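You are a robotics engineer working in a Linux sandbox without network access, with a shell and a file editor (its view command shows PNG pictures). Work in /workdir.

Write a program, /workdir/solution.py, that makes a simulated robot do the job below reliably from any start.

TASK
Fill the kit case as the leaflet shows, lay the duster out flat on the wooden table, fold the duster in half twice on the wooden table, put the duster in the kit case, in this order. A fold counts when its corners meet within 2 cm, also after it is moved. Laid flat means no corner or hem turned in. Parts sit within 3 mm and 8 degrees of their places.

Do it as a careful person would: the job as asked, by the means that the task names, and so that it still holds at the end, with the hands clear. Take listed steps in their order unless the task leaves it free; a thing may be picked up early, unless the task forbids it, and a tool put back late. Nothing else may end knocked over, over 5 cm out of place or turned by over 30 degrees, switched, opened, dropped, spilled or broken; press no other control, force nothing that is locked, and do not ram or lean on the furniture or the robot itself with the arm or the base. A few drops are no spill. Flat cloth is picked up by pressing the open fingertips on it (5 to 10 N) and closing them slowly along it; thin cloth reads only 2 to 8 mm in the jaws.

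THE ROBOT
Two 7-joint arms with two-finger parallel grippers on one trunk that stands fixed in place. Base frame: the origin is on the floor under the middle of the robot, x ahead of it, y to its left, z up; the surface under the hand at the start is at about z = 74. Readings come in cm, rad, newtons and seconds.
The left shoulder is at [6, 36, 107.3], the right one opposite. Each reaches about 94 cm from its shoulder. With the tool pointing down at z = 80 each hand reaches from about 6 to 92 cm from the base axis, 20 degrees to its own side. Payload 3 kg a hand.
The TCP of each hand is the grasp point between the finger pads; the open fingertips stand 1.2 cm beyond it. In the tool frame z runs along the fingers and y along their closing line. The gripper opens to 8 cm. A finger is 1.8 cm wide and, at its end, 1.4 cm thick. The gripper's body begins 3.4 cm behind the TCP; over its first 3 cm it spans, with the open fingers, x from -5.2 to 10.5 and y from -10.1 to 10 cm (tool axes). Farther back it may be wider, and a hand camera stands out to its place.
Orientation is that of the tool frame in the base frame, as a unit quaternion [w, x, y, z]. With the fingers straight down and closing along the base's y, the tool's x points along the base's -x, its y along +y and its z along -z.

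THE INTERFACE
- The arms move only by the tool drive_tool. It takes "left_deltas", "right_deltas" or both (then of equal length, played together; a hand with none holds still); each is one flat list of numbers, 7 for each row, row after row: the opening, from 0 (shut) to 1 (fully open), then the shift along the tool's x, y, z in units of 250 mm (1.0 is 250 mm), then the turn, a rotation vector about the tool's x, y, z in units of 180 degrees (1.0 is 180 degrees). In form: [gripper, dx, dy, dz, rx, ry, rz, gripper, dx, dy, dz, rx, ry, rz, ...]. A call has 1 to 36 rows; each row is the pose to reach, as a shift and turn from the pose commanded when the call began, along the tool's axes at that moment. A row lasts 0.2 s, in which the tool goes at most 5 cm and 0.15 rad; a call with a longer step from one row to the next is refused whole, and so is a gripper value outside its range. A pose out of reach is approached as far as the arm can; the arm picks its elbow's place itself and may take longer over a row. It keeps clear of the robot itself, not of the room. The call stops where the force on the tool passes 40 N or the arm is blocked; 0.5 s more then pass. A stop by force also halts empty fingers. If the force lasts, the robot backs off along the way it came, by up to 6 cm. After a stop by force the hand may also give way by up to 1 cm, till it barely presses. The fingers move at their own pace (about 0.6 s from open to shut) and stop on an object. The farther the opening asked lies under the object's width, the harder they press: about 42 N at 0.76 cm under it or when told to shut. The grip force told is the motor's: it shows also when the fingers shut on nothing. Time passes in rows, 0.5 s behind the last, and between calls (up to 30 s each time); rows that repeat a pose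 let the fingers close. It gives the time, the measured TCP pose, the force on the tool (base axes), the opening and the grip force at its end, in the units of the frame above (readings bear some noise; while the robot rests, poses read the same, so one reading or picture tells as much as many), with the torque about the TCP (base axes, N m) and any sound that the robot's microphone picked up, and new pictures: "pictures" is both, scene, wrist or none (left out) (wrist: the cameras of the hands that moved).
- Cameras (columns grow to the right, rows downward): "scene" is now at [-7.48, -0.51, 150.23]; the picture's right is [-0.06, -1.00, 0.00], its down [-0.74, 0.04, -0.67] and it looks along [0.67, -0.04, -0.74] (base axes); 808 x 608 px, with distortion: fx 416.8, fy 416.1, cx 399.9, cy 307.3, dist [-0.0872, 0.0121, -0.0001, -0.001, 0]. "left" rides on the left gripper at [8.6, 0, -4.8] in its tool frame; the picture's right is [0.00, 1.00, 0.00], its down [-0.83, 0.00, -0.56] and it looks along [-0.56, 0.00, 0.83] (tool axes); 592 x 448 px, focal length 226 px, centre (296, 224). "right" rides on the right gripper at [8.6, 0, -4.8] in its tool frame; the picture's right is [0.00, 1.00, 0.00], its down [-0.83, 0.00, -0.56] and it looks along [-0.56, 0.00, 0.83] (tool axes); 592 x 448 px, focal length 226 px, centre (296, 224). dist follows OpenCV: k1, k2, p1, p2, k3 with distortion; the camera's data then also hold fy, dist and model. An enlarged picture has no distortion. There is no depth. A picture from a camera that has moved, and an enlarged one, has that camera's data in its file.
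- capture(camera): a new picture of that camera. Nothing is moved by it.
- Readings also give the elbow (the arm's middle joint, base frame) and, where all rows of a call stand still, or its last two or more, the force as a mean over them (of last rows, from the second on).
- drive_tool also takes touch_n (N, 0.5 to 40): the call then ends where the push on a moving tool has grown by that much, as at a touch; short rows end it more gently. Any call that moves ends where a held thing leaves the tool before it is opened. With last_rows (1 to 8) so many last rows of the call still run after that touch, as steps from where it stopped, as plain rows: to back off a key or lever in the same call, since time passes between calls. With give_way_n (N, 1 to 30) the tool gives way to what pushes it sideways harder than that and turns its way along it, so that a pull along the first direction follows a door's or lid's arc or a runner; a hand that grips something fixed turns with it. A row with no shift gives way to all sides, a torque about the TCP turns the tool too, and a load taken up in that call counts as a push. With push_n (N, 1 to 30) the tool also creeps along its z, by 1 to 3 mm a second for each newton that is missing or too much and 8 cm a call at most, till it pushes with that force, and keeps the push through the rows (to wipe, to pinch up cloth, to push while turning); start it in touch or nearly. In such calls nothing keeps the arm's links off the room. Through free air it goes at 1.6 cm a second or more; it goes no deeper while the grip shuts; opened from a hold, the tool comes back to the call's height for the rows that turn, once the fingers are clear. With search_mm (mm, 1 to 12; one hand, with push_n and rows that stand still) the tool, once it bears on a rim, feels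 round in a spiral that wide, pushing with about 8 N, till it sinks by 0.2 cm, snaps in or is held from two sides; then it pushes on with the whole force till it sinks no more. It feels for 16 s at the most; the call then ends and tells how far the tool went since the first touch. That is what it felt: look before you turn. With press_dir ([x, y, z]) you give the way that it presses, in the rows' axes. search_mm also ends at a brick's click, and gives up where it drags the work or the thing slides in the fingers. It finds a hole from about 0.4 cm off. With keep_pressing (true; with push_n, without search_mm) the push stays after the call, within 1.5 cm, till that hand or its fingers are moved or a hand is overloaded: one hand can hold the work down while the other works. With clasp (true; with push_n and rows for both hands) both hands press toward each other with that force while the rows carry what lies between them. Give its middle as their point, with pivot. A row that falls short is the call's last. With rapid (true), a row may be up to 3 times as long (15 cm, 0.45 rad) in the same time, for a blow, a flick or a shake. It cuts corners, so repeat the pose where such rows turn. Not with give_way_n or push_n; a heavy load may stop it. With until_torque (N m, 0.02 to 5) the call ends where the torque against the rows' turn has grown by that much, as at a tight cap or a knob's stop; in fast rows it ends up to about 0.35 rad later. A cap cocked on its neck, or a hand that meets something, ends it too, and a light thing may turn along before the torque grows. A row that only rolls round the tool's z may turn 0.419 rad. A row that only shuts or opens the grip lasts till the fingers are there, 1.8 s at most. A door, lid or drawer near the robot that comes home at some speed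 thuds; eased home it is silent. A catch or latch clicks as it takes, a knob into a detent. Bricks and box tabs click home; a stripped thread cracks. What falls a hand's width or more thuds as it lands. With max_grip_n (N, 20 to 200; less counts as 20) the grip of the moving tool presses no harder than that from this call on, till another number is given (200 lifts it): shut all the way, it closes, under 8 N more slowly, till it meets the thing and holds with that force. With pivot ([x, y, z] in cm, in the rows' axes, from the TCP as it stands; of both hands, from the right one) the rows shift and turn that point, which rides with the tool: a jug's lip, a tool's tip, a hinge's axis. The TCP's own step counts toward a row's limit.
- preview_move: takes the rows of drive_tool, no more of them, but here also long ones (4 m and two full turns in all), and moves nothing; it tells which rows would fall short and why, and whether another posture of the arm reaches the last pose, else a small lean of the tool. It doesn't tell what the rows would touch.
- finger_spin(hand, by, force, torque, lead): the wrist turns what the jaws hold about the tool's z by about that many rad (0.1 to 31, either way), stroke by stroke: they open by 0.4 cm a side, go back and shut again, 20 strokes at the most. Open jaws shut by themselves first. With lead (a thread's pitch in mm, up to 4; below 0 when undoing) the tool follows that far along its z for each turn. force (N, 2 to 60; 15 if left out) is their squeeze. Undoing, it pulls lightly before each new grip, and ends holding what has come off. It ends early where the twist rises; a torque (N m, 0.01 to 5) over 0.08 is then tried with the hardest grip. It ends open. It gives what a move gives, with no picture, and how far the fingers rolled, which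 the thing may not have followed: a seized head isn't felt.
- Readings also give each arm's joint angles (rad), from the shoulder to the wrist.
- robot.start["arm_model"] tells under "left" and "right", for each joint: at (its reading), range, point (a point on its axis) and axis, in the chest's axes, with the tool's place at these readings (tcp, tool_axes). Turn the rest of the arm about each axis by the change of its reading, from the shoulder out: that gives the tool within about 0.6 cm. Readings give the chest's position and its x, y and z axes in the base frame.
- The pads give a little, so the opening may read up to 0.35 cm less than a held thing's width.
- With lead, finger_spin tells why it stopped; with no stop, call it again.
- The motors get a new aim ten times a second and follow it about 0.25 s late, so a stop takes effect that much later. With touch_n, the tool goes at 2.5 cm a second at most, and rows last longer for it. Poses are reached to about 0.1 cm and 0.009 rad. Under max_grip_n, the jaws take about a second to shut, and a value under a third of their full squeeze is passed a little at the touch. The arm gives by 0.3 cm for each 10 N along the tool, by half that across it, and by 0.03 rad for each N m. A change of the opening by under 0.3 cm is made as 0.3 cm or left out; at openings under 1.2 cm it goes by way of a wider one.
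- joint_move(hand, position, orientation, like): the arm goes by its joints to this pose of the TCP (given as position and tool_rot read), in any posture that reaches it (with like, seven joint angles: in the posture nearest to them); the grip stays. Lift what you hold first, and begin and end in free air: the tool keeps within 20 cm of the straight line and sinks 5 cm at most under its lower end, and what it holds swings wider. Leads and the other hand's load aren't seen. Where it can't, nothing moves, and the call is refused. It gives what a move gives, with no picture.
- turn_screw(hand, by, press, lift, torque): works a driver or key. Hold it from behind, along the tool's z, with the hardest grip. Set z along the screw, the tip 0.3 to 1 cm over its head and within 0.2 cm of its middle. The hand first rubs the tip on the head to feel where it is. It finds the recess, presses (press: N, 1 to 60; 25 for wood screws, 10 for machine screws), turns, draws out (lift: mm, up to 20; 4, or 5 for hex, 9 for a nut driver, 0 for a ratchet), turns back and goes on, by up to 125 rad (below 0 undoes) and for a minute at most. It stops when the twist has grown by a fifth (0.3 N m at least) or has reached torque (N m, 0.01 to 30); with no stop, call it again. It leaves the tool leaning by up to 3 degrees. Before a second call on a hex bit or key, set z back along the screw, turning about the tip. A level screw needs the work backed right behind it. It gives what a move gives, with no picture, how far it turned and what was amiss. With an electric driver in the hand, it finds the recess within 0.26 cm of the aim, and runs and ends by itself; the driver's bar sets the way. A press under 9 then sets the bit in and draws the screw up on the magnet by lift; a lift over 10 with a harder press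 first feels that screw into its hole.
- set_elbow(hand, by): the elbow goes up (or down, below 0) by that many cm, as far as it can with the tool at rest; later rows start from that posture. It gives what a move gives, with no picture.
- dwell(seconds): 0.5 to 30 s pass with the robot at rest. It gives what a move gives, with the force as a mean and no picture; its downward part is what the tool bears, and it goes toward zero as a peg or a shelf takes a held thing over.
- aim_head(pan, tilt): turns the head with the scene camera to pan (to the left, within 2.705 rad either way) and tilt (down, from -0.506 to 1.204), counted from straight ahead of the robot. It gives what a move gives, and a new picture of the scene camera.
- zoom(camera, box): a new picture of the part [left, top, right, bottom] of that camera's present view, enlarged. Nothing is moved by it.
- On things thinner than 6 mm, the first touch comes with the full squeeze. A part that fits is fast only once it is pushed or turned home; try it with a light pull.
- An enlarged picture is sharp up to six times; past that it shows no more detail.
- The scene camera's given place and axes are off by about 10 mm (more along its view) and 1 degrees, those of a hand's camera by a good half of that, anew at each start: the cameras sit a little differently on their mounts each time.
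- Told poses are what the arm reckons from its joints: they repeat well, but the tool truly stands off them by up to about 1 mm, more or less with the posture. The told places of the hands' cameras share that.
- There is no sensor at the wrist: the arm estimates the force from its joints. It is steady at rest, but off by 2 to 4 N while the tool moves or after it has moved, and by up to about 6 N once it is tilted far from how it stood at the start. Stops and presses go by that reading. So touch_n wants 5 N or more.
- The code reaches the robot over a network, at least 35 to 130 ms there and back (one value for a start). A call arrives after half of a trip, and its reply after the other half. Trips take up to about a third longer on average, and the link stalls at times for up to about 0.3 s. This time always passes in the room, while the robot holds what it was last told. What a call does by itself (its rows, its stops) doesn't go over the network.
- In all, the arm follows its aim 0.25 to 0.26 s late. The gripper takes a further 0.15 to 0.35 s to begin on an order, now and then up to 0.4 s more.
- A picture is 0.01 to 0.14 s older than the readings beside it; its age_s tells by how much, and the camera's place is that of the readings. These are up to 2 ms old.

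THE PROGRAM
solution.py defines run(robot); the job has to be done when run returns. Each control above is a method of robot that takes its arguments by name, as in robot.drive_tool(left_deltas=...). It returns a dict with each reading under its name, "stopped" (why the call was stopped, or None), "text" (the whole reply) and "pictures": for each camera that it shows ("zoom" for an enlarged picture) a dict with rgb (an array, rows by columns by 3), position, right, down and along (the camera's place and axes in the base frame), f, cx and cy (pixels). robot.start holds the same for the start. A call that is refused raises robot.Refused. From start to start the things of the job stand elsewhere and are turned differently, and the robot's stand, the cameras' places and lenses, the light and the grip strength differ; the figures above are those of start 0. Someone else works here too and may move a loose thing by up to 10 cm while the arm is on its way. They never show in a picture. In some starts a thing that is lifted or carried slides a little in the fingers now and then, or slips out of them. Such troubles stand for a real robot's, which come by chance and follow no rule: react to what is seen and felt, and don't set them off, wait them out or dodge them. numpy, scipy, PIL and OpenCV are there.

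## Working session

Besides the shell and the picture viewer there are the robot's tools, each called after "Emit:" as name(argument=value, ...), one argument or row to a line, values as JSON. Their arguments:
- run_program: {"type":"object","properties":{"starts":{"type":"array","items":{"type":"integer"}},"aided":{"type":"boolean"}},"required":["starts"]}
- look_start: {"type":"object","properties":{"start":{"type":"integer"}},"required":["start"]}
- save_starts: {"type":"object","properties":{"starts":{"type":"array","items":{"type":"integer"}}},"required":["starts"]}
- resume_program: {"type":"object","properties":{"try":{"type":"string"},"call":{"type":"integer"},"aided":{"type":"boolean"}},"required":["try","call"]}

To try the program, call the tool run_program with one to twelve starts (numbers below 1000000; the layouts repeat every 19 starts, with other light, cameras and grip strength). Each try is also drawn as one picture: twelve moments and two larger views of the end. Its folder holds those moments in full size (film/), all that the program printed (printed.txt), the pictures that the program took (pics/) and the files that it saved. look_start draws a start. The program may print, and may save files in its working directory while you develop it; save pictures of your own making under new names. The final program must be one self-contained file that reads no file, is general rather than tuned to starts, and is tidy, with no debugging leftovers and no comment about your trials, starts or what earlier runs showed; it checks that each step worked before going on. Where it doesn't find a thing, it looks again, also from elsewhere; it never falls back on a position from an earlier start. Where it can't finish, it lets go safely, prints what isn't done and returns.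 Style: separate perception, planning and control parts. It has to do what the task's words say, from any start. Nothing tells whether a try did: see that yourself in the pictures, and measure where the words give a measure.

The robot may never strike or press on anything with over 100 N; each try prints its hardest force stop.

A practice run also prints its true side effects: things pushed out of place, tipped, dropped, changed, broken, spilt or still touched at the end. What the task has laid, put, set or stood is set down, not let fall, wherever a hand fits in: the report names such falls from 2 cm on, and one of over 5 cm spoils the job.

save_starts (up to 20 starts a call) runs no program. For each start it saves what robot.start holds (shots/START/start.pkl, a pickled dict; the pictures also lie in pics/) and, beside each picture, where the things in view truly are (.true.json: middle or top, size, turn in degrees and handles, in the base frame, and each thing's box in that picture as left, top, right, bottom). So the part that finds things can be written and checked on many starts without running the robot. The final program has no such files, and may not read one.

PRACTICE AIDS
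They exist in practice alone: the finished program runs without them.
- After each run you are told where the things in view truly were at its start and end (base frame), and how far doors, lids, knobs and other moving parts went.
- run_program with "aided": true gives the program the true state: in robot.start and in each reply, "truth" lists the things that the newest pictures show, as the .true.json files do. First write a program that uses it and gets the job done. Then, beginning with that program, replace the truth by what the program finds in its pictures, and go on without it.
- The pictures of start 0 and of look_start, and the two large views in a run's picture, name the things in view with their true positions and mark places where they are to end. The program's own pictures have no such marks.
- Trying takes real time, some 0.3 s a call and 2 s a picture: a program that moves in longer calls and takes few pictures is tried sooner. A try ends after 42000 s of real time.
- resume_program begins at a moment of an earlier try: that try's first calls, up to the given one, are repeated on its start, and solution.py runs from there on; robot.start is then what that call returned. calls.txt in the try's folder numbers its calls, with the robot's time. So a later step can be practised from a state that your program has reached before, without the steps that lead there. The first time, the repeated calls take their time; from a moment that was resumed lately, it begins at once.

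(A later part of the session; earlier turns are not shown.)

```bash
cd /workdir && cat src/g_room.py src/m_place.py
```

```text
# =====================================================================================
# Planning
# =====================================================================================
# A step is a dict that gives a pose for one hand or for both.

SHOULDER = {hand: np.array([6.0, 36.0 * SIDE[hand], 107.3]) for hand in HANDS}
WRIST_MIDDLE = {"left": -50.0, "right": 45.0}    # the middle of each wrist's range of yaw
FULL_OPENING = 8.0
SILL_DEPTH, SILL_HEIGHTS = 2.8, (99.4, 103.6)


def cheapest(choices):
    """The things of (cost, thing) pairs, the cheapest first."""
    return [thing for _, thing in sorted(choices, key=lambda choice: choice[0])]


def box_points(low, high, spacing=1.2):
    """Points all over the faces of a box."""
    ticks = [np.linspace(a, b, int(np.ceil((b - a) / spacing)) + 1) for a, b in zip(low, high)]
    points = np.stack(np.meshgrid(*ticks), -1).reshape(-1, 3)
    return points[np.any((points == low) | (points == high), axis=1)]


HAND_BODY = np.vstack([
    box_points((-2.3, -10.2, -5.0), (2.3, 10.2, -3.4)),
    box_points((-3.2, -10.2, -10.2), (3.2, 10.2, -5.0)),
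    box_points((-2.6, -10.2, -15.0), (2.6, 10.2, -10.2), 2.4),
    box_points((-5.2, -2.0, -8.6), (-2.0, 2.0, -4.4)),
    box_points((3.0, -1.7, -7.6), (11.0, 1.7, -3.4)),
    [[5 * np.cos(a), 5 * np.sin(a), z] for a in np.arange(0, 6.2, 0.4) for z in range(-26, -10, 3)]])
FINGER = np.vstack([box_points((-0.9, 0.0, -1.0), (0.9, 1.4, FINGERTIP), 0.5),
                    box_points((-1.05, 0.6, -3.4), (1.05, 2.5, -1.0), 0.6)])


def finger_points(opening):
    finger = FINGER + [0, opening / 2, 0]
    return np.vstack([finger, finger * [1, -1, 1]])


def resting(pose, opening, z):
    """The pose, raised or lowered so that the fingers reach down to z."""
    return pose.shifted(UP * (z - pose.place(finger_points(opening))[:, 2].min()))


def wrist_turn(hand, pose):
    """The pose's yaw, counted from the middle of the wrist's range."""
    return wrap(pose.yaw - bearing(pose.position - SHOULDER[hand]) - WRIST_MIDDLE[hand])


def unwound(hand, pose):
    """The same pose, its yaw told as the wrist reaches it."""
    middle = bearing(pose.position - SHOULDER[hand]) + WRIST_MIDDLE[hand]
    return Pose(pose.position, middle + wrist_turn(hand, pose), *pose.angles[1:])


def arm_stretch(hand, pose):
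    """The distance from the shoulder to the wrist: 20 with the arm folded, 72 with it straight."""
    x, y, z = (pose.place([0, 0, -20.7]) - SHOULDER[hand]) @ pose.axes
    return float(np.hypot(np.hypot(x, y) - 8.8, z))


def arm_joints(hand, pose):
    """The places of the elbow when it is up, of the wrist, and of the top of the hand."""
    shoulder, top = SHOULDER[hand], pose.place([0, 0, -20.7])
    inward = (shoulder - top) @ pose.axes
    wrist = top + pose.axes[:, :2] @ unit(inward[:2]) * 8.8
    way, length = unit(wrist - shoulder), min(dist(wrist, shoulder), 71.9)
    along = (32.7 ** 2 - 39.3 ** 2 + length ** 2) / (2 * length)
    elbow = shoulder + way * along + unit(UP - way * way[2]) * np.sqrt(max(32.7 ** 2 - along ** 2, 0))
    return elbow, wrist, top


def wrist_bend(hand, pose):
    """The angle between the forearm and the fingers. Under 14 the wrist locks, and the arm moves roughly."""
    elbow, wrist, top = arm_joints(hand, pose)
    outward, fingers = at(unit((top - SHOULDER[hand])[:2]), 0), pose.axes[:, 2]
    steeper = np.subtract(*(bearing([-way[2], way @ outward]) for way in (wrist - elbow, fingers))) - 12.1
    return float(np.hypot(max(steeper, 0), np.degrees(np.arcsin(fingers @ np.cross(UP, outward)))))


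def strain(hand, pose):
    """How awkward a pose is for the arm: 0 when it is easy, a few when it is barely possible."""
    return ((wrist_turn(hand, pose) / 140) ** 4 + max(arm_stretch(hand, pose) - 66, 0) / 3
            + max(19 - wrist_bend(hand, pose), 0) / 6)


def reaches(hand, pose):
    return 23 < arm_stretch(hand, pose) < 70.5 and abs(wrist_turn(hand, pose)) < 152


def pulled_into_reach(hand, pose):
    """The pose, shifted toward the shoulder as far as the arm needs."""
    back = at(unit((SHOULDER[hand] - pose.position)[:2]), 0)
    while arm_stretch(hand, pose) > 69 and dist(pose.position[:2], SHOULDER[hand][:2]) > 40:
        pose = pose.shifted(back)
    return pose


def leaned_into_reach(hand, pose):
    """The pose, leaning toward the shoulder or away from it as little as the arm needs."""
    axis, rated = np.cross(UP, SHOULDER[hand] - pose.position), []
    for lean in sorted(range(-36, 37, 2), key=abs):
        leaned = pose.turned(axis, lean)
        beyond = max(abs(arm_stretch(hand, leaned) - 46.75) - 22.25, 0)
        if not beyond and wrist_bend(hand, leaned) > 15 and lean < 12:
            return leaned
        rated.append((beyond, leaned))
    return cheapest(rated)[0]


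def interpolated(start, steps, length, turn):
    """Steps from `start` on that are at most `length` cm and `turn` degrees apart."""
    fine = []
    for step in steps:
        legs = {hand: (unwound(hand, start[hand]), unwound(hand, step.get(hand, start[hand])))
                for hand in start}
        count = 1 + int(max(max(dist(a.position, b.position) / length,
                                (0.3 * np.abs(a.angles - b.angles).sum()
                                 + 0.7 * dist(a.angles, b.angles)) / turn) for a, b in legs.values()))
        fine += [{hand: a.toward(b, (k + 1) / count) for hand, (a, b) in legs.items()}
                 for k in range(count)]
        start = fine[-1]
    return fine


class Solid:
    """A convex obstacle, given by points on its faces and their outward normals."""

    def __init__(self, faces):
        self.normals = np.array([unit(normal) for _, normal in faces])
        self.offsets = np.array([point @ unit(normal) for point, normal in faces])

    @staticmethod
    def box(middle, half, axes):
        return Solid([(middle + sign * axes[:, k] * half[k], sign * axes[:, k])
                      for k in range(3) for sign in (-1, 1)])

    def distance(self, points):
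        return float((points @ self.normals.T - self.offsets).max(1).min())


class Post:
    """An upright cylinder as an obstacle."""

    def __init__(self, place, radius, top):
        self.place, self.radius, self.top = np.array(place[:2], float), radius, top

    def distance(self, points):
        out = np.linalg.norm(points[:, :2] - self.place, axis=1) - self.radius
        return float(np.maximum(out, points[:, 2] - self.top).min())


def fixtures(table):
    """The leaflet, and the wall with its window sill that runs along the table's right edge."""
    right, left = (at(end, TABLE_Z) for end in table.leaflet)
    along = unit(left - right)
    back = np.cross(along, UP)
    face = -back * np.cos(np.radians(LEAFLET_LEAN)) + UP * np.sin(np.radians(LEAFLET_LEAN))
    leaflet = Solid([(right, face), (right, -along), (left, along),
                     (right + back * LEAFLET_DEPTH, back), (right + UP * LEAFLET_HEIGHT, UP)])
    wall = Solid([(np.array([0, table.right, 0]), [0, 1, 0])])
    sill = Solid([(np.array([0, table.right + SILL_DEPTH, 0]), [0, 1, 0]),
                  (UP * SILL_HEIGHTS[0], -UP), (UP * SILL_HEIGHTS[1], UP)])
    return [leaflet, wall, sill]


def case_solids(case):
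    """The case's three free walls and its rack."""
    (x, y), rim = CASE_HALF - 0.2, RIM_Z - TABLE_Z
    boxes = [((-x, 0), (0.3, y, rim)), ((0, y), (x, 0.3, rim)), ((0, -y), (x, 0.3, rim)),
             ((RACK_LOW + RACK_HIGH) / 2, (*(RACK_HIGH - RACK_LOW) / 2 + 0.4, RACK_Z - TABLE_Z))]
    return [Solid.box(case.place(middle, TABLE_Z), half, about(UP, case.yaw)) for middle, half in boxes]


def clearance(obstacles, pose, opening):
    """How near a hand comes to the obstacles, or its body to the table."""
    body = pose.place(HAND_BODY)
    points = np.vstack([body, pose.place(finger_points(opening))])
    return min([body[:, 2].min() - TABLE_Z] + [obstacle.distance(points) for obstacle in obstacles])


def arm_line(hand, pose):
    """Points along the forearm and the wrist."""
    elbow, wrist, top = arm_joints(hand, pose)
    return np.vstack([np.linspace(elbow, wrist, 12), np.linspace(wrist, top, 3),
                      pose.place([[0, 0, z] for z in (-25, -15)])])


def arms_gap(step):
    """The room left between the two arms."""
    lines = [arm_line(hand, step[hand]) for hand in HANDS]
    left, right = (step[hand].place(HAND_BODY[::3]) for hand in HANDS)
    return float(min(spatial.distance.cdist(*lines).min() - 13,
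                     spatial.distance.cdist(left, right).min() - 0.5,
                     spatial.distance.cdist(left, lines[1]).min() - 7,
                     spatial.distance.cdist(right, lines[0]).min() - 7))


def is_free(obstacles, step, opening=0.0):
    """Whether the hands reach a step, clear of the room and of each other."""
    return (all(reaches(hand, pose) and clearance(obstacles, pose, opening) > 0.5
                for hand, pose in step.items()) and (len(step) < 2 or arms_gap(step) > 1.0))


class Workplace:
    """The robot at its table: surveys it, and takes the hands about it."""
    LOOKOUTS = ((40, -34), (52, -18), (50, -48))
    RACK_VIEWS = {"right": ((-4, 2, 94, 0, 10), (-6, -2, 100, 70, 10), (-6, 3, 100, -80, 10)),
                  "left": ((-12, 20, 104, -30, 0), (-8, 24, 108, -90, 0), (-6, 24, 104, -140, 0))}
    CASE_VIEWS = ((6, -6, -90), (-3, -11, 0), (16, -6, -60), (-3, 16, 0), (-12, 0, -90))

    def __init__(self, robot):
        self.arms, self.eyes = Arms(robot), Eyes(robot)
        self.case = self.table = None

    # ---- getting about

    def park(self, hand):
        """A pose in which a hand is out of the other's way and view."""
        if hand == "left":
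            return Pose((34, 42, 112))
        return Pose((28, -42 if self.case is None else self.case.middle[1] - 13, 114))

    def make_room_for(self, hand):
        other = HANDS[1 - HANDS.index(hand)]
        if not self.arms.is_at({other: self.park(other)}):
            self.go({other: self.park(other)})

    def go(self, goal, onward=(), opening=None):
        """Takes hands to a step by a free way: directly, from above, or from their parking places."""
        arms = self.arms
        over = {hand: leaned_into_reach(hand, pose.raised_to(max(pose.position[2], 104)))
                for hand, pose in goal.items()}
        arms.rise(goal, min(88, *(pose.position[2] for pose in goal.values())))
        if arms.travel(goal, onward, opening):
            return True
        for retreat in (False, True):
            arms.rise(goal, 104)
            for hand in goal if retreat else ():
                arms.travel({hand: self.park(hand)})
                arms.untangle(hand, self.park(hand))
            if arms.travel(over, [goal, *onward], opening) and arms.move(goal):
                return True
        return False

    def approach(self, step, opening, height=84):
        """Takes open hands down on a step from above."""
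        above, near = ({hand: pose.raised_to(z(pose)) for hand, pose in step.items()}
                       for z in (lambda pose: height, lambda pose: pose.position[2] + 2.5))
        return (self.go(above, [step], opening) and self.arms.move(near, pace=3.0)
                and self.arms.move(step, pace=1.3))

    def hop(self, goal, opening=None):
        """Takes the right hand over the things on the table to a pose; True if it arrives."""
        start, middle = self.arms.pose("right"), self.case.place([-3, -4])
        for height in (94, 104):
            up, down = ([leaned_into_reach("right", higher) for higher in climb(
                self.table, pose, height - pose.position[2]) if pose.position[2] < height] for pose in (start, goal))
            leaving, coming = (leaned_into_reach("right", pose.moved_to(at(middle, height))) for pose in (start, goal))
            for detour in ([], [leaving], [coming], [leaving, coming]):
                steps = [{"right": pose} for pose in (*up, *detour, *down[::-1], goal)]
                if self.arms.can_follow(steps):
                    return self.arms.move(*steps, opening=opening)
        return False

    # ---- surveying

    def case_views(self):
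        """Pictures of the case and its surroundings, from one side after another."""
        for x, y, yaw in self.CASE_VIEWS:
            if self.hop(pulled_into_reach("right", Pose(self.case.place([x, y], 109), yaw, 5)), FULL_OPENING):
                yield self.eyes.look("right")

    def remeasure_case(self, picture, empty):
        """Takes up the place of the case from a picture; False if that doesn't show it."""
        rough, match = match_outline(picture.above_fingers(), self.case)
        case = match > 0.55 and refine_case(self.eyes.enlarge("right", picture, rough.rack_corners(), 1.0), rough, empty)
        self.case = case or self.case
        return bool(case)

    def find_case(self):
        for x, y in self.LOOKOUTS:
            self.go({"left": self.park("left"), "right": Pose((x, y, 114))})
            case, match = match_rack(self.eyes.look("right"), (x - 5, y - 41), (x + 60, y + 34),
                                     0.25, range(-30, 31, 5))
            if match > 0.7:
                return case
        raise Unfinished("the kit case can't be found")

    def overview(self):
        """Pictures of the whole table from both hands."""
        x, y = self.case.middle
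        self.go({"left": Pose((x - 3, y + 45, 116), 0, 5),
                 "right": pulled_into_reach("right", Pose((x, y + 3, 112), 0, 10))})
        return {hand: self.eyes.look(hand) for hand in HANDS}

    def rack_views(self, hand):
        """Traced pictures of the empty rack from several sides."""
        views = []
        self.make_room_for(hand)
        for x, y, z, yaw, pitch in self.RACK_VIEWS[hand]:
            pose = Pose(self.case.place([ROW_X + x, y], z), yaw, pitch)
            self.arms.move({hand: pulled_into_reach(hand, pose)})
            views.append(self.rack_view(hand, self.eyes.look(hand)))
        return views

    def rack_view(self, hand, picture):
        picture = self.eyes.enlarge(hand, picture, self.case.rack_corners(), 2.0)
        return picture, trace_rack(picture, self.case)

    def survey(self):
        """Finds the case and the table, and how the cameras sit on the hands."""
        for _ in range(3):
            self.eyes.mount = {hand: np.zeros(6) for hand in HANDS}
            self.case = self.find_case()
            overview = self.overview()
            views = {"right": [self.rack_view("right", overview["right"])] + self.rack_views("right"),
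                     "left": self.rack_views("left")}
            views = {hand: [view for view in views[hand] if view[1]] for hand in HANDS}
            if len(views["right"]) < 3 or len(views["left"]) < 2:
                continue
            right, self.case, misfit = calibrate(views["right"], self.case)
            left, _, other_misfit = calibrate(views["left"], self.case, fixed=True)
            self.eyes.mount = {"left": left, "right": right}
            self.table = Table([overview[hand].remounted(self.eyes.mount[hand]) for hand in HANDS])
            if self.table.found and max(misfit, other_misfit) < 0.04:
                self.arms.obstacles = fixtures(self.table) + case_solids(self.case)
                return
        raise Unfinished("the table and the case can't be measured")
```

```bash
cd /workdir && cat src/e_sheet.py src/d_table.py && cat dev/c21.py && cat dev/work.py dev/d2.py
```

```text
DUSTER_SIDE = 33.3
OUTLINE_STEP = 0.25


class Tip:
    """A convex corner of the duster's outline; `crisp` if two hems lie flat and meet in it."""

    def __init__(self, index, place, angle, inward, runs=(0.0, 0.0), crisp=False):
        self.index, self.place, self.angle, self.inward = index, place, angle, inward
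        self.runs, self.crisp = runs, crisp


class Sheet:
    """The duster's outline as it is seen from above."""

    def __init__(self, plan, threshold):
        self.low, self.cell = plan.low, plan.cell
        blue = cv2.GaussianBlur(blueness(plan.rgb), (0, 0), 1) * plan.seen
        mask = ndimage.binary_opening(blue > threshold, iterations=2)
        mask = ndimage.binary_fill_holes(largest_patch(mask, blue > 0.33))
        self.area = mask.sum() * self.cell ** 2
        self.found = self.area > 60
        if not self.found:
            return
        self.cut = not ndimage.binary_erosion(plan.seen, iterations=3)[mask].all()
        self.middle = plan.places[mask].mean(0)
        self.inside = self.cell * np.where(mask, ndimage.distance_transform_edt(mask) - 0.5,
                                           0.5 - ndimage.distance_transform_edt(~mask))
        self.outline = self.trace(mask)
        self.tips = self.find_tips()

    def trace(self, mask):
        """Evenly spaced points round the mask, counter-clockwise."""
        contours = cv2.findContours(np.uint8(mask), cv2.RETR_EXTERNAL, cv2.CHAIN_APPROX_NONE)[0]
        ring = self.low + self.cell * max(contours, key=len)[:, 0, ::-1]
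        if cv2.contourArea(np.float32(ring), True) < 0:
            ring = ring[::-1]
        ring = ndimage.uniform_filter1d(ring, 3, axis=0, mode="wrap")
        way = np.r_[0, np.cumsum(np.linalg.norm(np.diff(ring, axis=0), axis=1))]
        steps = np.arange(0, way[-1], OUTLINE_STEP)
        return np.stack([np.interp(steps, way, ring[:, k]) for k in (0, 1)], 1)

    def depth(self, points):
        """How far points lie inside the outline."""
        cells = (np.asarray(points, float)[..., :2] - self.low) / self.cell
        return ndimage.map_coordinates(self.inside, np.moveaxis(np.atleast_2d(cells), -1, 0),
                                       order=1, cval=-9.0)

    def stretch(self, first, count):
        return self.outline[(first + np.sign(count) * np.arange(abs(count) + 1)) % len(self.outline)]

    @staticmethod
    def bulge(line):
        """How far a stretch of the outline strays from its chord."""
        return float(np.abs((line - line[0]) @ perp(unit(line[-1] - line[0]))).max())

    def straight_run(self, index, way):
        count = 8
        while count < 150 and self.bulge(self.stretch(index, way * (count + 4))) < 0.8:
            count += 4
        return count * OUTLINE_STEP

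    def find_tips(self, span=12):
        ahead, behind = (np.roll(self.outline, k, 0) - self.outline for k in (-span, span))
        angles = np.degrees(np.arctan2(behind[:, 1], behind[:, 0])
                            - np.arctan2(ahead[:, 1], ahead[:, 0])) % 360
        sharpest = ndimage.minimum_filter1d(angles, 2 * span + 1, mode="wrap")
        return [Tip(i, self.outline[i], angles[i], heading(bearing(ahead[i]) + angles[i] / 2),
                    (self.straight_run(i, -1), self.straight_run(i, 1)), self.is_crisp(i))
                for i in np.flatnonzero((angles == sharpest) & (angles < 140))]

    def is_crisp(self, index):
        sides = [self.stretch(index + 4 * way, 28 * way) for way in (-1, 1)]
        ways = [unit(side[-6:].mean(0) - side[:6].mean(0)) for side in sides]
        across = [side @ perp(way) for side, way in zip(sides, ways)]
        if max(np.abs(values - values.mean()).max() for values in across) > 0.19 or abs(
                ways[0] @ ways[1]) > 0.3:
            return False
        apex = np.linalg.solve([perp(way) for way in ways], [values.mean() for values in across])
        return dist(apex, self.outline[index]) < 0.55

    def tip_near(self, point):
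        return min(self.tips, key=lambda tip: dist(tip.place, point[:2]))

    def tip_at(self, index):
        """Any point of the outline, treated as a tip."""
        index %= len(self.outline)
        along = unit(self.stretch(index, 8)[-1] - self.stretch(index, -8)[-1])
        return Tip(index, self.outline[index], 180.0, perp(along))

    def quadrilateral(self):
        """The corners of the four straight lines that most of the outline follows.

        They run counter-clockwise from the far right one.
        """
        box = cv2.boxPoints(cv2.minAreaRect(np.float32(self.outline)))
        angles = wrap(bearing(box[1] - box[0]), 90) + np.array([0.0, 90, 180, 270])
        offsets = (self.outline @ heading(angles)).max(0)
        for _ in range(3):
            side = (self.outline @ heading(angles) - offsets).argmax(1)
            fit = optimize.least_squares(
                lambda q: np.r_[(self.outline * heading(q[4:][side]).T).sum(1) - q[side],
                                (q[4:] - angles) / 20],
                [*offsets, *angles], loss="soft_l1", f_scale=0.2).x
            offsets, angles = fit[:4], fit[4:]
        return np.array([np.linalg.solve(heading(angles[[k - 1, k]]).T, offsets[[k - 1, k]])
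                         for k in range(4)])

    def sides(self):
        corners = self.quadrilateral()
        return np.linalg.norm(corners - np.roll(corners, 1, 0), axis=1)

    def bluntness(self):
        """How far the outline keeps away from a corner of its four sides, at its worst."""
        return float(-self.depth(self.quadrilateral()).min())

    def shortfall(self):
        """How far the outline falls short of the duster's full spread, at its worst."""
        corners = self.quadrilateral()
        rim = np.linspace(corners, np.roll(corners, 1, 0), 20).reshape(-1, 2)
        return float(max(-self.depth(rim).min(), (DUSTER_SIDE - self.sides().min()) * 0.6))

    def reach(self, start, way):
        """How far the outline lies from a point inside it, in the direction `way`."""
        lengths = np.arange(0, 50, 0.05)
        return float(lengths[np.argmax(self.depth(start + np.outer(lengths, way)) < 0)])

    def middle_line(self):
        """For the duster folded once, its hems toward the robot: the middles of its crease and hems.

        None if the outline isn't that of a half.
        """
        corners, sides = self.quadrilateral(), self.sides()
        if np.abs(sides[1::2] - DUSTER_SIDE).max() > 1.5 or np.abs(sides[::2] - 16).max() > 1.7:
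            return None
        crease, hem = corners[:2].mean(0), corners[2:].mean(0)
        out = unit(hem - crease)
        beyond = min(self.reach(hem - out * 4 + perp(out) * aside, out) for aside in (-4.6, 4.6)) - 4
        return crease, hem + out * beyond

    def is_quarter(self):
        """Whether the outline is that of the duster neatly folded twice."""
        return bool(np.all(np.abs(self.sides() - DUSTER_SIDE / 2) < 1.6))


LEAFLET_WIDTH, LEAFLET_HEIGHT, LEAFLET_DEPTH, LEAFLET_LEAN = 42.0, 26.5, 19.5, 27.0
WOOD = np.float32([160, 125, 85])    # the table's colour, to which pictures are balanced


def hues(rgb):
    """Colour without brightness."""
    return np.log((rgb[..., [0, 2]] + 4) / (rgb[..., [1]] + 4))


def wood_gains(picture):
    """The gains that give the table in this picture its standard colour."""
    rgb = cv2.blur(picture.rgb, (5, 5))[::3, ::3].reshape(-1, 3)
    hue = hues(rgb)
    brown = (hue[:, 0] > 0.1) & (hue[:, 0] < 0.5) & (hue[:, 1] < -0.18) & (hue[:, 1] > -0.8)
    return WOOD / np.median(rgb[brown], axis=0) if brown.sum() > 200 else np.ones(3)


def is_wood(rgb):
    return np.all(np.abs(hues(rgb) - hues(WOOD)) < [0.11, 0.2], axis=-1) & (brightness(rgb) > 55)


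class Table:
    """The edges of the table top, and the foot of the leaflet that stands on it."""

    def __init__(self, pictures):
        plans = [Plan(picture, (10, -100), (130, 80), TABLE_Z, 0.3) for picture in pictures]
        wood = np.any([is_wood(plan.rgb) & plan.seen for plan in plans], axis=0)
        wood = ndimage.binary_opening(wood, iterations=3)
        wood &= largest_patch(ndimage.binary_dilation(wood, iterations=10))
        places = plans[0].places
        rows, columns = (np.flatnonzero(wood.sum(axis) > 40) for axis in (1, 0))
        self.found = len(rows) > 100 and len(columns) > 300
        if not self.found:
            return
        self.front = places[int(np.percentile(wood[:, columns].argmax(0), 60)), 0, 0]
        self.back = places[rows[-1], 0, 0]
        self.left = places[0, columns[-1], 1]
        inside = columns[0] + 5      # the wood goes on into the wall's shade, where only its tint tells it
        tint = np.min([blueness(plan.rgb) * plan.seen for plan in plans], axis=0)[wood[:, inside], :inside]
        wall = np.percentile(tint, 35, axis=0) > 0.65 * blueness(WOOD)
        self.right = places[0, np.flatnonzero(wall).max(initial=0), 1] + plans[0].cell / 2
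        paper = sum(plan.seen * (brightness(plan.rgb) > 135) * (np.abs(hues(plan.rgb)[..., 1]) < 0.17)
                    for plan in plans) / np.maximum(sum(plan.seen * 1.0 for plan in plans), 1)
        self.leaflet, match = self.match_leaflet(plans[0], paper * self.holds(places, 1.0))
        self.found = match > 0.3

    def holds(self, points, margin=0.0):
        low, high = np.array([self.front, self.right]), np.array([self.back, self.left])
        return np.all((points[..., :2] > low + margin) & (points[..., :2] < high - margin), axis=-1)

    @staticmethod
    def match_leaflet(plan, paper):
        """The right and left end of the straight edge at which the paper begins, and the match."""
        best = (0.0, None)
        x, y = np.meshgrid(*[np.arange(-24, 24.1, plan.cell)] * 2, indexing="ij")
        for slant in np.arange(-30, 31, 1.5):
            back = heading(slant)
            behind, along = x * back[0] + y * back[1], np.abs(y * back[0] - x * back[1])
            strip = (behind > 0) & (behind < 2) & (along < LEAFLET_WIDTH / 2)
            before = (behind < 0) & (behind > -2) & (along < LEAFLET_WIDTH / 2)
            kernel = np.float32(strip / strip.sum() - before / before.sum())
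            scores = cv2.filter2D(np.float32(paper), -1, kernel, borderType=cv2.BORDER_CONSTANT)
            if scores.max() > best[0]:
                middle = plan.places[np.unravel_index(scores.argmax(), scores.shape)] - 0.5 * back
                best = (scores.max(), middle + np.outer([-0.5, 0.5], perp(back)) * LEAFLET_WIDTH)
        return best[1], best[0]

    def hidden(self, eye, places, z):
        """Whether the leaflet, or the table under it, is what is seen from `eye` toward places at height z."""
        right, left = self.leaflet
        back = -perp(unit(left - right))
        corners = [at(end + back * depth, TABLE_Z + up) for end in (right, left) for depth, up in (
            (0, 0), (LEAFLET_DEPTH, 0), (LEAFLET_HEIGHT * np.tan(np.radians(LEAFLET_LEAN)), LEAFLET_HEIGHT))]
        shadow = [(eye + (corner - eye) * (eye[2] - z) / max(eye[2] - corner[2], 1.0))[:2] for corner in corners]
        faces = spatial.ConvexHull(shadow).equations
        return np.all(places @ faces[:, :2].T + faces[:, 2] < 0, axis=-1)

    def clear_to(self, right, left):
        """How far back the table is bare of the leaflet between these two values of y."""
        foot = np.linspace(*self.leaflet, 43)
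        return min([self.back, *foot[(foot[:, 1] > right) & (foot[:, 1] < left), 0]])
SETUP = SETUPS[3]
def face(tip, psi, rho, opening, side):
    """pose with the lower pad's tip edge at `tip`"""
    p = Pose((0, 0, 0), psi + 90 * side).turned(at(heading(psi + 90), 0), -rho)
    c = at(heading(psi) * np.cos(np.radians(rho)), np.sin(np.radians(rho)))
    return p.moved_to(np.array(tip) - p.axes[:, 2] * FINGERTIP + c * opening / 2)
def experiment(lab, arms):
    F = lab.place.table.front; h = 'left'; side = -1; over, depth, dy0, dy1 = next_variant([(2.6, 71.0, 1.4, 2.6), (2.0, 71.2, 1.4, 2.6)])
    K = lab.truth('START')[:, :2].mean(0); work = lab.work
    lab.place.make_room_for(h)
    site = K + [6.2, side * 8.0]; p = Pinch(site, 0, 0, 6.5, 5.0)
    assert lab.place.approach({h: p.pose.shifted(UP * 1.0)}, 6.5, 81)
    now = arms.pose(h); shift = np.array([F - over - K[0], 0, 0]); shares = np.r_[np.zeros(5), np.linspace(0, 1, 16), 1]
    work.press([{h: now.shifted(shift * s)} for s in shares], [{h: 6.5}] * len(shares), 5.0)
    lab.truth('SLID'); arms.rise([h], 82, pace=2.0); c = lab.truth('LEFT'); K = c[:, :2].mean(0)
    psi, rho = side * 58, 38; x = F - 1.1
    P = lambda dy, z, o: {h: face((x, K[1] + side * dy, z), psi, rho, o, side)}
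    arms.obstacles = []
    log(arms.move(P(-3, 80, 8), opening=8.0), arms.move(P(-3, depth, 8), pace=1.5)); lab.snap(h, 'beside', (120, 150, 472, 414))
    arms.move(P(dy0, depth, 8), pace=0.8); lab.snap(h, 'under', (120, 150, 472, 414)); lab.truth('UNDER')
    arms.move(P(dy0 + .3, 72.8, 8), P(dy1, 74.6, 8), pace=0.6); lab.snap(h, 'raised', (120, 150, 472, 414)); lab.truth('RAISED')
    os_ = np.linspace(8, 0.6, 9)[1:]
    arms.send([P(dy1, 74.6 + (8 - o) * .15, o) for o in os_] + [P(dy1, 75.7, .6)], [{h: o} for o in os_] + [{h: 0.0}])
    lab.snap(h, 'shut'); lab.truth('SHUT')
    start = arms.pose(h); yaw = side * 135; inward = at(heading(side * 45), 0); lean = lambda pos, r: {h: Pose(pos, yaw).turned(at(heading(side * 45 + 90), 0), -r)}
    arms.move(*[lean(start.position + inward * a + UP * u, r) for a, u, r in ((2, 5, 30), (7, 13, 15), (14, 24, 0))], pace=2.0)
    lab.truth('HANG'); 
    mid = np.array([F + 16, 5, 74.0])
    arms.move(*[lean(mid - inward * a + UP * u, r) for a, u, r in ((-9, 26, 0), (-9, 21, 0), (-3.5, 16, 8), (2.5, 9.5, 15), (7.8, 3.5, 15), (8.2, 2.4, 15))], pace=1.4)
    lab.truth('LAID'); lab.snap(h, 'laid')
    now = arms.pose(h); shares = np.linspace(0, 1, 7)[1:]
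    arms.send([{h: now.shifted(-inward * 3.0 * s + UP * 2.0 * s)} for s in shares], [{h: 4 * s} for s in shares])
    arms.shift([h], -inward * 2 + UP * 4, pace=1.0); lab.truth('OPEN'); lab.snap(h, 'open')
    lab.top('end', mid[:2], spots=[mid - inward * 10])
def mismatch():
    c = np.array(TRUTH['duster']['own_corners'])
    return np.array([[dist(a, b) for b in c] for a in c])[np.triu_indices(4, 1)].round(1)
def variant_rng(robot):
    return np.random.default_rng(int(robot.start['pictures']['scene']['rgb'][::37, ::41].astype(int).sum()))
class Logged(DusterWork):
    tag = 'x'
    def sheet_in(s, picture, z):
        s.pictures = getattr(s, 'pictures', [])[-1:] + [picture]
        return super().sheet_in(picture, z)
    def look(s, z=TABLE_Z + 0.2):
        sheet = super().look(z); t = s.table
        show_sheet(s, sheet, Plan(s.pictures[0], (t.front - 5, t.right), (t.back, t.left), 74.2, .125), s.tag)
        keep(f'look{COUNT[0]:02d}', dict(picture=raw(s.pictures[1]), truth=TRUTH.get('duster'), table=vars(s.table), tag=s.tag, case=(*s.place.case.middle, s.place.case.yaw), mount=s.eyes.mount))
        if s.tag.startswith('fold'): log('FOLDED', s.tag, sheet.sides().round(1), round(sheet.area), TRUTH.get('duster') and mismatch())
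        else: log('  hems', [(round(float(c), 1), a.place.round(1).tolist(), b.place.round(1).tolist()) for c, a, b in sorted(hems(sheet), key=lambda h: h[0])[:3]])
        return sheet
    def pinch(s, pinches, more=0.0, in_turn=False):
        mark(s, *[p.pose for p in pinches.values()]); ok = super().pinch(pinches, more, in_turn)
        log('PINCH' if ok else 'NOPINCH', s.tag, more, {h: s.arms.width(h) for h in pinches}, [(p.opening, p.push, p.pose.angles.round().astype(int).tolist(), round(wrist_bend(h, p.pose)), s.arms.readings[h + '_joint angles'][5]) for h, p in pinches.items()])
        return ok
    def drag_out(s, *a):
        s.tag = 'drag'; return super().drag_out(*a)
    def smooth(s, strokes):
        s.tag = 'smooth'; log('SMOOTH', [{h: v[:2].round(1).tolist() for h, v in sh.items()} for _, sh in strokes])
        for pr, _ in strokes: mark(s, *[p.pose for p in pr.values()])
        return super().smooth(strokes)
    def spread(s, plan):
        s.tag = 'toward' if plan.way < 0 else 'away'; return super().spread(plan)
    def fold(s, plan, in_turn=False):
        s.tag = 'fold2' if in_turn else 'fold1'; log('PLAN', s.tag, plan and plan.centre); return super().fold(plan, in_turn)
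    def stow(s, square):
        s.tag = 'stow'; return super().stow(square)
    def carry(s, steps, pace):
        ok = super().carry(steps, pace)
        if not ok: log('CARRYFAIL')
        return ok
def tray_look(work, tag):
    case = work.place.case; c = case.place(TRAY_MIDDLE)
    work.place.go({'right': leaned_into_reach('right', Pose((c[0] - 2, c[1], 102), 0, 25))}, opening=8)
    pic = work.eyes.look('right'); pic = work.eyes.enlarge('right', pic, case.place(TRAY_MIDDLE + TRAY_HALF * np.array([[1, 1], [1, -1], [-1, 1], [-1, -1]]), 75), 2)
    keep('tray', dict(picture=raw(pic), truth=TRUTH.get('duster'), case=(*case.middle, case.yaw)))
    plan = Plan(pic, c[:2] - 13, c[:2] + 13, 75, .0625); cv2.imwrite('top_99_tray.jpg', np.uint8(np.clip(plan.rgb[::-1, ::-1, ::-1], 0, 255)))
    if TRUTH.get('duster'): log('FOLDED tray', mismatch(), (np.array(TRUTH['duster']['own_corners']) - at(c, 74)).round(1).tolist(), TRUTH['duster']['top_z'])
class Trial(Logged):
    limit = 430
    def look(s, z=TABLE_Z + 0.2):
        if s.limit and s.arms.readings['time'] > s.limit and not s.tag.startswith('fold'): raise Unfinished('time')
        return super().look(z)
    def stage(s, name, origin, yaw):
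        pic = s.arms.robot.zoom(camera='right', box=[186, 200, 406, 366])['pictures']['zoom']
        cv2.imwrite(f'st_{s.round}_{name}.jpg', cv2.resize(np.ascontiguousarray(pic['rgb'][..., ::-1]), (320, 240), interpolation=cv2.INTER_AREA))
        c = (np.array(TRUTH['duster']['own_corners']) - origin) @ about(UP, yaw)
        if name == 'before': s.order = np.argsort(c[:, 2]) if s.round == 0 else s.order
        log('STAGE', s.round, name, mismatch().max(), s.arms.width('right'), c[s.order].round(1).tolist())
    def carry_over(s, square, tray, bite, back, press):
        arms, pinch = s.arms, s.planner.stack_pinch(square)
        if not pinch: log('NO STACK PINCH'); return False
        s.tag = 'stow'; yaw = pinch.pose.yaw; inward = at(heading(yaw), 0); origin = at(pinch.pose.position, TABLE_Z)
        s.stage('before', origin, yaw)
        if not s.take({'right': pinch}): return False
        if bite:
            s.stage('first', origin, yaw)
            arms.jaws(['right'], 8.0, 2); pinch = pinch.shifted(inward * bite); origin = origin + inward * bite
            arms.move({'right': pinch.pose.shifted(UP * 0.4)}, pace=0.7); s.sweep_shut(['right']); arms.shift(['right'], UP * 0.6)
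        s.stage('shut', origin, yaw)
        start = pinch.pose
        lift = [Pose(start.position + inward * along + UP * up, start.yaw, pitch) for along, up, pitch in ((2, 6, 25), (7, 14, 45), (14, 25, 50))]
        middle, yaw = (s.place.case.place(TRAY_MIDDLE, TRAY_Z), s.place.case.yaw + 45) if tray else (at(s.home, TABLE_Z), -45)
        middle = middle + at(heading(yaw), 0) * bite
        lay = [Pose(middle - at(heading(yaw), 0) * along + UP * up, yaw, pitch) for along, up, pitch in (
            (-8.5, 26, 50), (-8.5, 21 - bite, 50), (-3, 16 - bite, 45), (3.3, 9.5 - bite, 30), (9.1, 3, 10), (9.1, 1.5, 3))]
        lift, lay = [[{"right": leaned_into_reach("right", pose)} for pose in poses] for poses in (lift + lay[:1], lay[1:])]
        if not (s.carry(lift, 2.5) and s.carry(lay, 1.2)): return False
        origin = at(arms.pose('right').position, middle[2]); s.stage('laid', origin, yaw)
        arms.jaws(['right'], 4.5, 3)
        low = leaned_into_reach('right', Pose(origin + at(heading(yaw), 0) * back + UP * (FINGERTIP + press), yaw))
        arms.move({'right': low.moved_to(at(origin, origin[2] + 6.5))}, pace=2.0); s.stage('open', origin, yaw)
        arms.move({'right': low.raised_to(origin[2] + 6.5)}, opening=0.0); arms.jaws(['right'], 0.0)
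        arms.move({'right': low}, pace=1.0); arms.move({'right': low.shifted(UP * 4.3)}, pace=1.5); s.stage('pressed', origin, yaw)
        return True
    def run(s):
        rng = variant_rng(s.arms.robot); square = s.fold_twice(); s.limit = 0; s.home = square.middle + [2, 0]
        for s.round in range(4):
            variant = [float(rng.choice(v)) for v in ((0, 1.4), (0, 2), (0.6, 1.0))]
            tray = s.round == 3 or s.arms.readings['time'] > 470
            log('VARIANT', s.round, tray, variant)
            if not s.carry_over(square, tray, *variant): return
            if tray: return tray_look(s, 'tray')
            square = s.look()
            if mismatch().max() > 3: return
def run(robot):
    robot = Spy(robot)
    try:
        place = Workplace(robot); place.survey(); log('SURVEY', robot.time); Trial(place).run(); print('done')
    except Unfinished as e: print('unfinished', e)
    except Exception: log(traceback.format_exc()); print('crashed')
```

```bash
cd /workdir && cat src/c_case.py | head -80 && cat dev/spy.py && cat dev/lab.py && cat dev/setups.py | cut -c1-260 && cat dev/build.sh
```

```text
# The kit case, measured from its middle: x runs from the tray to the rack of sockets.
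RACK_Z = TABLE_Z + 4.0
SOCKET_Z = TABLE_Z + 1.4
CASE_HALF = np.array([15.0, 10.8])
RIM_Z = TABLE_Z + 2.6
TRAY_MIDDLE = np.array([-4.3, 0.0])
TRAY_HALF = np.array([10.2, 10.3])
TRAY_Z = TABLE_Z + 0.4
ROW_X = 11.23
HOLES = {"bottle": (8.2, 1.65), "tube": (4.1, 1.25), "tin": (-0.3, 1.95), "brush": (-4.5, 1.0)}
SLOT = (np.array([ROW_X, -8.4]), np.array([2.95, 0.9]))
LABEL = (np.array([7.38, 0.0]), np.array([0.66, 4.5]))
RACK_LOW, RACK_HIGH = np.array([6.23, -10.4]), np.array([14.5, 10.4])


class Case:
    def __init__(self, x, y, yaw):
        self.middle, self.yaw = np.array([x, y]), yaw

    def place(self, local, z=RACK_Z):
        local = np.asarray(local, float)[..., :2]
        flat = self.middle + local @ about(UP, self.yaw)[:2, :2].T
        return np.concatenate([flat, np.full_like(flat[..., :1], z)], -1)

    def local(self, points):
        return (np.asarray(points, float)[..., :2] - self.middle) @ about(UP, self.yaw)[:2, :2]

    def socket(self, name, z=RACK_Z):
        return self.place([ROW_X, HOLES[name][0]] if name in HOLES else SLOT[0], z)

    def floor(self, place):
        """The height of what lies under a place."""
        local = self.local(place)
        return TABLE_Z if np.any(np.abs(local) > CASE_HALF) else TRAY_Z if local[0] < RACK_LOW[0] else RACK_Z

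    def rack_corners(self):
        return self.place(list(itertools.product(*zip(RACK_LOW, RACK_HIGH))))

    def dark_things(self):
        """The corners of the walls, of the rack's face and of the sockets."""
        (x, y), ring = CASE_HALF, np.array([heading(angle) for angle in range(0, 360, 30)])
        square = np.array(list(itertools.product((-1, 1), repeat=2)))
        walls = [((side * x, 0), (0.5, y)) for side in (-1, 1)] + [((0, side * y), (x, 0.5)) for side in (-1, 1)]
        return ([np.vstack([self.place(middle + square * half, z) for z in (TABLE_Z, RIM_Z)]) for middle, half in walls]
                + [np.vstack([self.place(RACK_LOW * [1, side], z) for z in (TRAY_Z, RACK_Z) for side in (-1, 1)])]
                + [self.place([ROW_X, y] + ring * (radius + 0.2)) for y, radius in HOLES.values()]
                + [self.place(SLOT[0] + square * (SLOT[1] + 0.2))])

    def edges(self, names):
        """Points on the edges of the named sockets, the label and the rack; normals point to the bright side."""
        points, normals = [], []
        ring = np.array([heading(a) for a in range(0, 360, 10)])
        for name in names:
            if name in HOLES:
                points.append([ROW_X, HOLES[name][0]] + HOLES[name][1] * ring)
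                normals.append(ring)
        for (middle, half), sign in [(LABEL, -1)] + [(SLOT, 1)] * ("cartridge" in names):
            for normal in (heading(a) for a in range(0, 360, 90)):
                spread = np.linspace(-0.8, 0.8, 10)[:, None] * perp(normal)
                points.append(middle + (normal + spread) * half)
                normals.append(np.tile(sign * normal, (10, 1)))
        points.append(np.linspace((RACK_LOW[0], -9.0), (RACK_LOW[0], 9.0), 20))
        normals.append(np.tile([1.0, 0.0], (20, 1)))
        return self.place(np.vstack(points)), Case(0, 0, self.yaw).place(np.vstack(normals), 0)


ALL_SOCKETS = (*HOLES, "cartridge")


def match_model(plan, image, model, low, high, yaws):
    """The case at which a model of its area from `low` to `high` best matches an image, and the match."""
    best, cell = (-1.0, None), plan.cell
    for yaw in yaws:
        frame = Case(0, 0, yaw)
        corners = frame.place(list(itertools.product(*zip(low, high))))[:, :2]
        origin = corners.min(0)
        spans = (np.arange(a, b, cell) for a, b in zip(origin, corners.max(0)))
        local = frame.local(np.stack(np.meshgrid(*spans, indexing="ij"), -1))


# ---------------------------------------------------------------- development harness
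import pickle, os, traceback
LOG = open('log.txt', 'a')
def log(*a):
    print(*a, file=LOG); LOG.flush()
np.set_printoptions(precision=2, suppress=True, linewidth=220)
TRUTH = {}
class Spy:
    def __init__(s, robot):
        s.robot = robot; s.start = robot.start; s.Refused = robot.Refused; s.n = 0; s.time = 0; s.note(robot.start)
    def note(s, rep):
        for t in rep.get('truth') or []:
            TRUTH[t['name'] + ('_top' if 'top' in t else '')] = t
    def __getattr__(s, name):
        def call(**k):
            try: rep = getattr(s.robot, name)(**k)
            except s.Refused as e: log('   REFUSED', name, str(e)[:200]); raise
            s.n += 1; s.note(rep); s.time = rep.get('time', s.time)
            if name == 'preview_move' and 'fall short' in rep['text']: log('   PREVIEW', rep['text'][:260].replace('\n', ' '))
            if name == 'drive_tool':
                H = [h for h in HANDS if h + '_deltas' in k]
                opt = {a: b for a, b in k.items() if not a.endswith('_deltas') and a != 'pictures'}
                extra = [l for l in rep['text'].split('\n') if 'short' in l or 'heard' in l or 'sound' in l or 'search' in l or 'first touch' in l]
                log(f"   #{s.n} t={rep['time']} r{len(k[H[0] + '_deltas']) // 7}", opt or '', ' | '.join(
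                    f"{h[0]} {np.array(rep[h + '_position'])} a={Pose.read(rep, h).angles.round().astype(int)} F={np.array(rep[h + '_ft_force']).round().astype(int)} w={rep[h + '_gripper_width']} e={aside(rep, h)}" for h in H),
                    ('STOP ' + rep['stopped'][8:110]) if rep['stopped'] else '', *[e[:200] for e in extra])
            elif name in ('set_elbow', 'joint_move'): log(f"   #{s.n} t={rep['time']} {name}", k['hand'], aside(rep, k['hand']), rep['stopped'] or '')
            return rep
        return call
def aside(rep, h):
    n = perp(unit((Pose.read(rep, h).place([0, 0, -20.7]) - SHOULDER[h])[:2])); return round(float((rep[h + '_elbow'] - SHOULDER[h])[:2] @ n))

COUNT = [0]
def show_sheet(work, sheet, plan, tag):
    t = TRUTH.get('duster'); COUNT[0] += 1
    im = np.clip(plan.rgb[..., ::-1], 0, 255).astype(np.uint8)[::-1, ::-1].copy()
    def px(p): return (int(im.shape[1] - 1 - (p[1] - plan.low[1]) / plan.cell), int(im.shape[0] - 1 - (p[0] - plan.low[0]) / plan.cell))
    if sheet.found:
        for tip in sheet.tips: cv2.circle(im, px(tip.place), 4, (0, 255, 0) if tip.crisp else (0, 255, 255), -1)
    if t:
        for k, p in enumerate(t['own_corners']):
            cv2.circle(im, px(p), 4, (0, 0, 255), 1); cv2.putText(im, str(k), px(p), 0, .5, (0, 0, 255), 1)
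    c = px((work.table.front + 21, sheet.middle[1] if sheet.found else work.planner.lane)); R = int(26 / plan.cell)
    work.shown = (im, px, c, R, f'top_{COUNT[0]:02d}_{tag}.jpg'); mark(work)
    log('LOOK', COUNT[0], tag, 't', work.arms.readings['time'], 'call', work.arms.robot.n, 'area', round(sheet.area), 'short', sheet.found and round(sheet.shortfall(), 1), t and (t['own_corners'], t['lies_open'], t['top_z']))
def mark(work, *poses):
    im, px, c, R, name = work.shown
    for p in poses: cv2.line(im, px(p.place([0, -2, 0])), px(p.place([0, 2, 0])), (0, 255, 0), 2)
    cv2.imwrite(name, cv2.getRectSubPix(im, (2 * R, 2 * R), (float(c[0]), float(c[1]))))
def keep(name, thing):
    pickle.dump(thing, open(name + '.pkl', 'wb'))
def raw(p): return dict(rgb=np.clip(p.rgb, 0, 255).astype(np.uint8), position=p.position, axes=p.axes, f=p.f, centre=p.centre)
class Lab:
    """Helpers for experiments resumed from an earlier run."""
    def __init__(s, robot, table, case, mount=None):
        s.robot = Spy(robot); s.n = 0
        s.place = Workplace(s.robot); s.arms = s.place.arms
        s.place.case = Case(*case); s.place.table = T = Table.__new__(Table); vars(T).update(table); T.leaflet = np.array(T.leaflet)
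        s.work = DusterWork(s.place); s.planner = s.work.planner
        if mount: s.place.eyes.mount = {h: np.array(m) for h, m in mount.items()}
    def truth(s, tag):
        s.robot.capture(camera='scene'); t = TRUTH['duster']; log(tag, 'call', s.robot.n, t['own_corners'], mismatch().max(), t['top_z'], [s.arms.width(h) for h in HANDS]); return np.array(t['own_corners'])
    def corners(s):
        """far right, far left, near left, near right"""
        s.robot.capture(camera='scene'); c = np.array(TRUTH['duster']['own_corners'])[:, :2]; m = c.mean(0)
        return np.array(sorted(c, key=lambda p: (bearing(p - m) + 90) % 360))
    def save(s, rgb, tag):
        s.n += 1; cv2.imwrite(f'top_{s.n:02d}_{tag}.jpg', cv2.resize(np.ascontiguousarray(rgb[..., ::-1]), (400, 300), interpolation=cv2.INTER_AREA))
    def snap(s, h, tag, box=(186, 200, 406, 366)):
        s.save(s.robot.zoom(camera=h, box=list(box))['pictures']['zoom']['rgb'], tag)
    def scene(s, point, tag, half=18, cam='scene'):
        pic = Picture.read(s.robot.capture(camera=cam)['pictures'][cam]); c = pic.project(point); r = half * pic.f / dist(pic.position, point)
        box = [int(v) for v in (max(c[0] - r * 1.33, 0), max(c[1] - r, 0), min(c[0] + r * 1.33, pic.size[0]), min(c[1] + r, pic.size[1]))]
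        s.snap(cam, tag, box)
    def top(s, tag, xy, h='left', spots=()):
        a = s.arms; a.rise(HANDS, 88); o = HANDS[1 - HANDS.index(h)]
        s.place.go({o: Pose((40, SIDE[o] * 35, 108)), h: Pose((xy[0] - 2, xy[1], 106), 0, 25)}, opening=8)
        pic = Picture.read(s.robot.capture(camera=h)['pictures'][h])
        plan = Plan(pic, (xy[0] - 16.5, xy[1] - 22), (xy[0] + 16.5, xy[1] + 22), 74.3, .11)
        im = np.uint8(np.clip(plan.rgb, 0, 255))[::-1, ::-1].copy()
        for p in TRUTH['duster']['own_corners']: cv2.circle(im, (int(im.shape[1] - 1 - (p[1] - plan.low[1]) / .11), int(im.shape[0] - 1 - (p[0] - plan.low[0]) / .11)), 3, (255, 0, 0), 1)
        s.save(im, tag); log('TOP', tag, TRUTH['duster']['own_corners'], mismatch(), TRUTH['duster']['top_z'])
        for p in spots:
            c = pic.project(at(p, 74.5)); s.snap(h, tag + 'z', [int(v) for v in (c[0] - 48, c[1] - 36, c[0] + 48, c[1] + 36)])
        return Sheet(plan, 0.2)
def mismatch():
    c = np.array(TRUTH['duster']['own_corners'])
    return np.array([[dist(a, b) for b in c] for a in c])[np.triu_indices(4, 1)].round(1)
START6 = (dict(front=40.0, back=109.9, right=-58.3, left=55.4, leaflet=[[82.2, -31.9], [83.2, 10.1]]), (60.0, -29.0, 0.0))
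def run(robot):
    lab = Lab(robot, *SETUP)
    try: experiment(lab, lab.arms)
    except Exception: log(traceback.format_exc()); print('crashed')
def next_variant(variants):
    try:
        n = int(open('/workdir/dev/counter').read()); open('/workdir/dev/counter', 'w').write(str(n + 1))
    except Exception as e:
        log('no counter', e); n = int.from_bytes(os.urandom(2), 'big')
    v = variants[n % len(variants)]; log('VARIANT', n, v); return v
SETUPS = {3: ({'front': 40.0, 'back': 109.9, 'left': 55.4, 'right': -58.45, 'leaflet': [[77.44, -18.44], [86.18, 22.65]]}, [59.93, -29.0, -0.32], {'left': [0.04672, 0.77828, 0.54155, 0.00987, 0.00328, -0.00229], 'right': [-0.25366, -0.39019, -0.95862, 0.00114,
#!/bin/bash
# build.sh tail.py... : the program's parts plus the harness and an experiment
cd /workdir; cat src/*.py dev/spy.py "$@" > solution.py; python3 -m py_compile solution.py && wc -l solution.py
```

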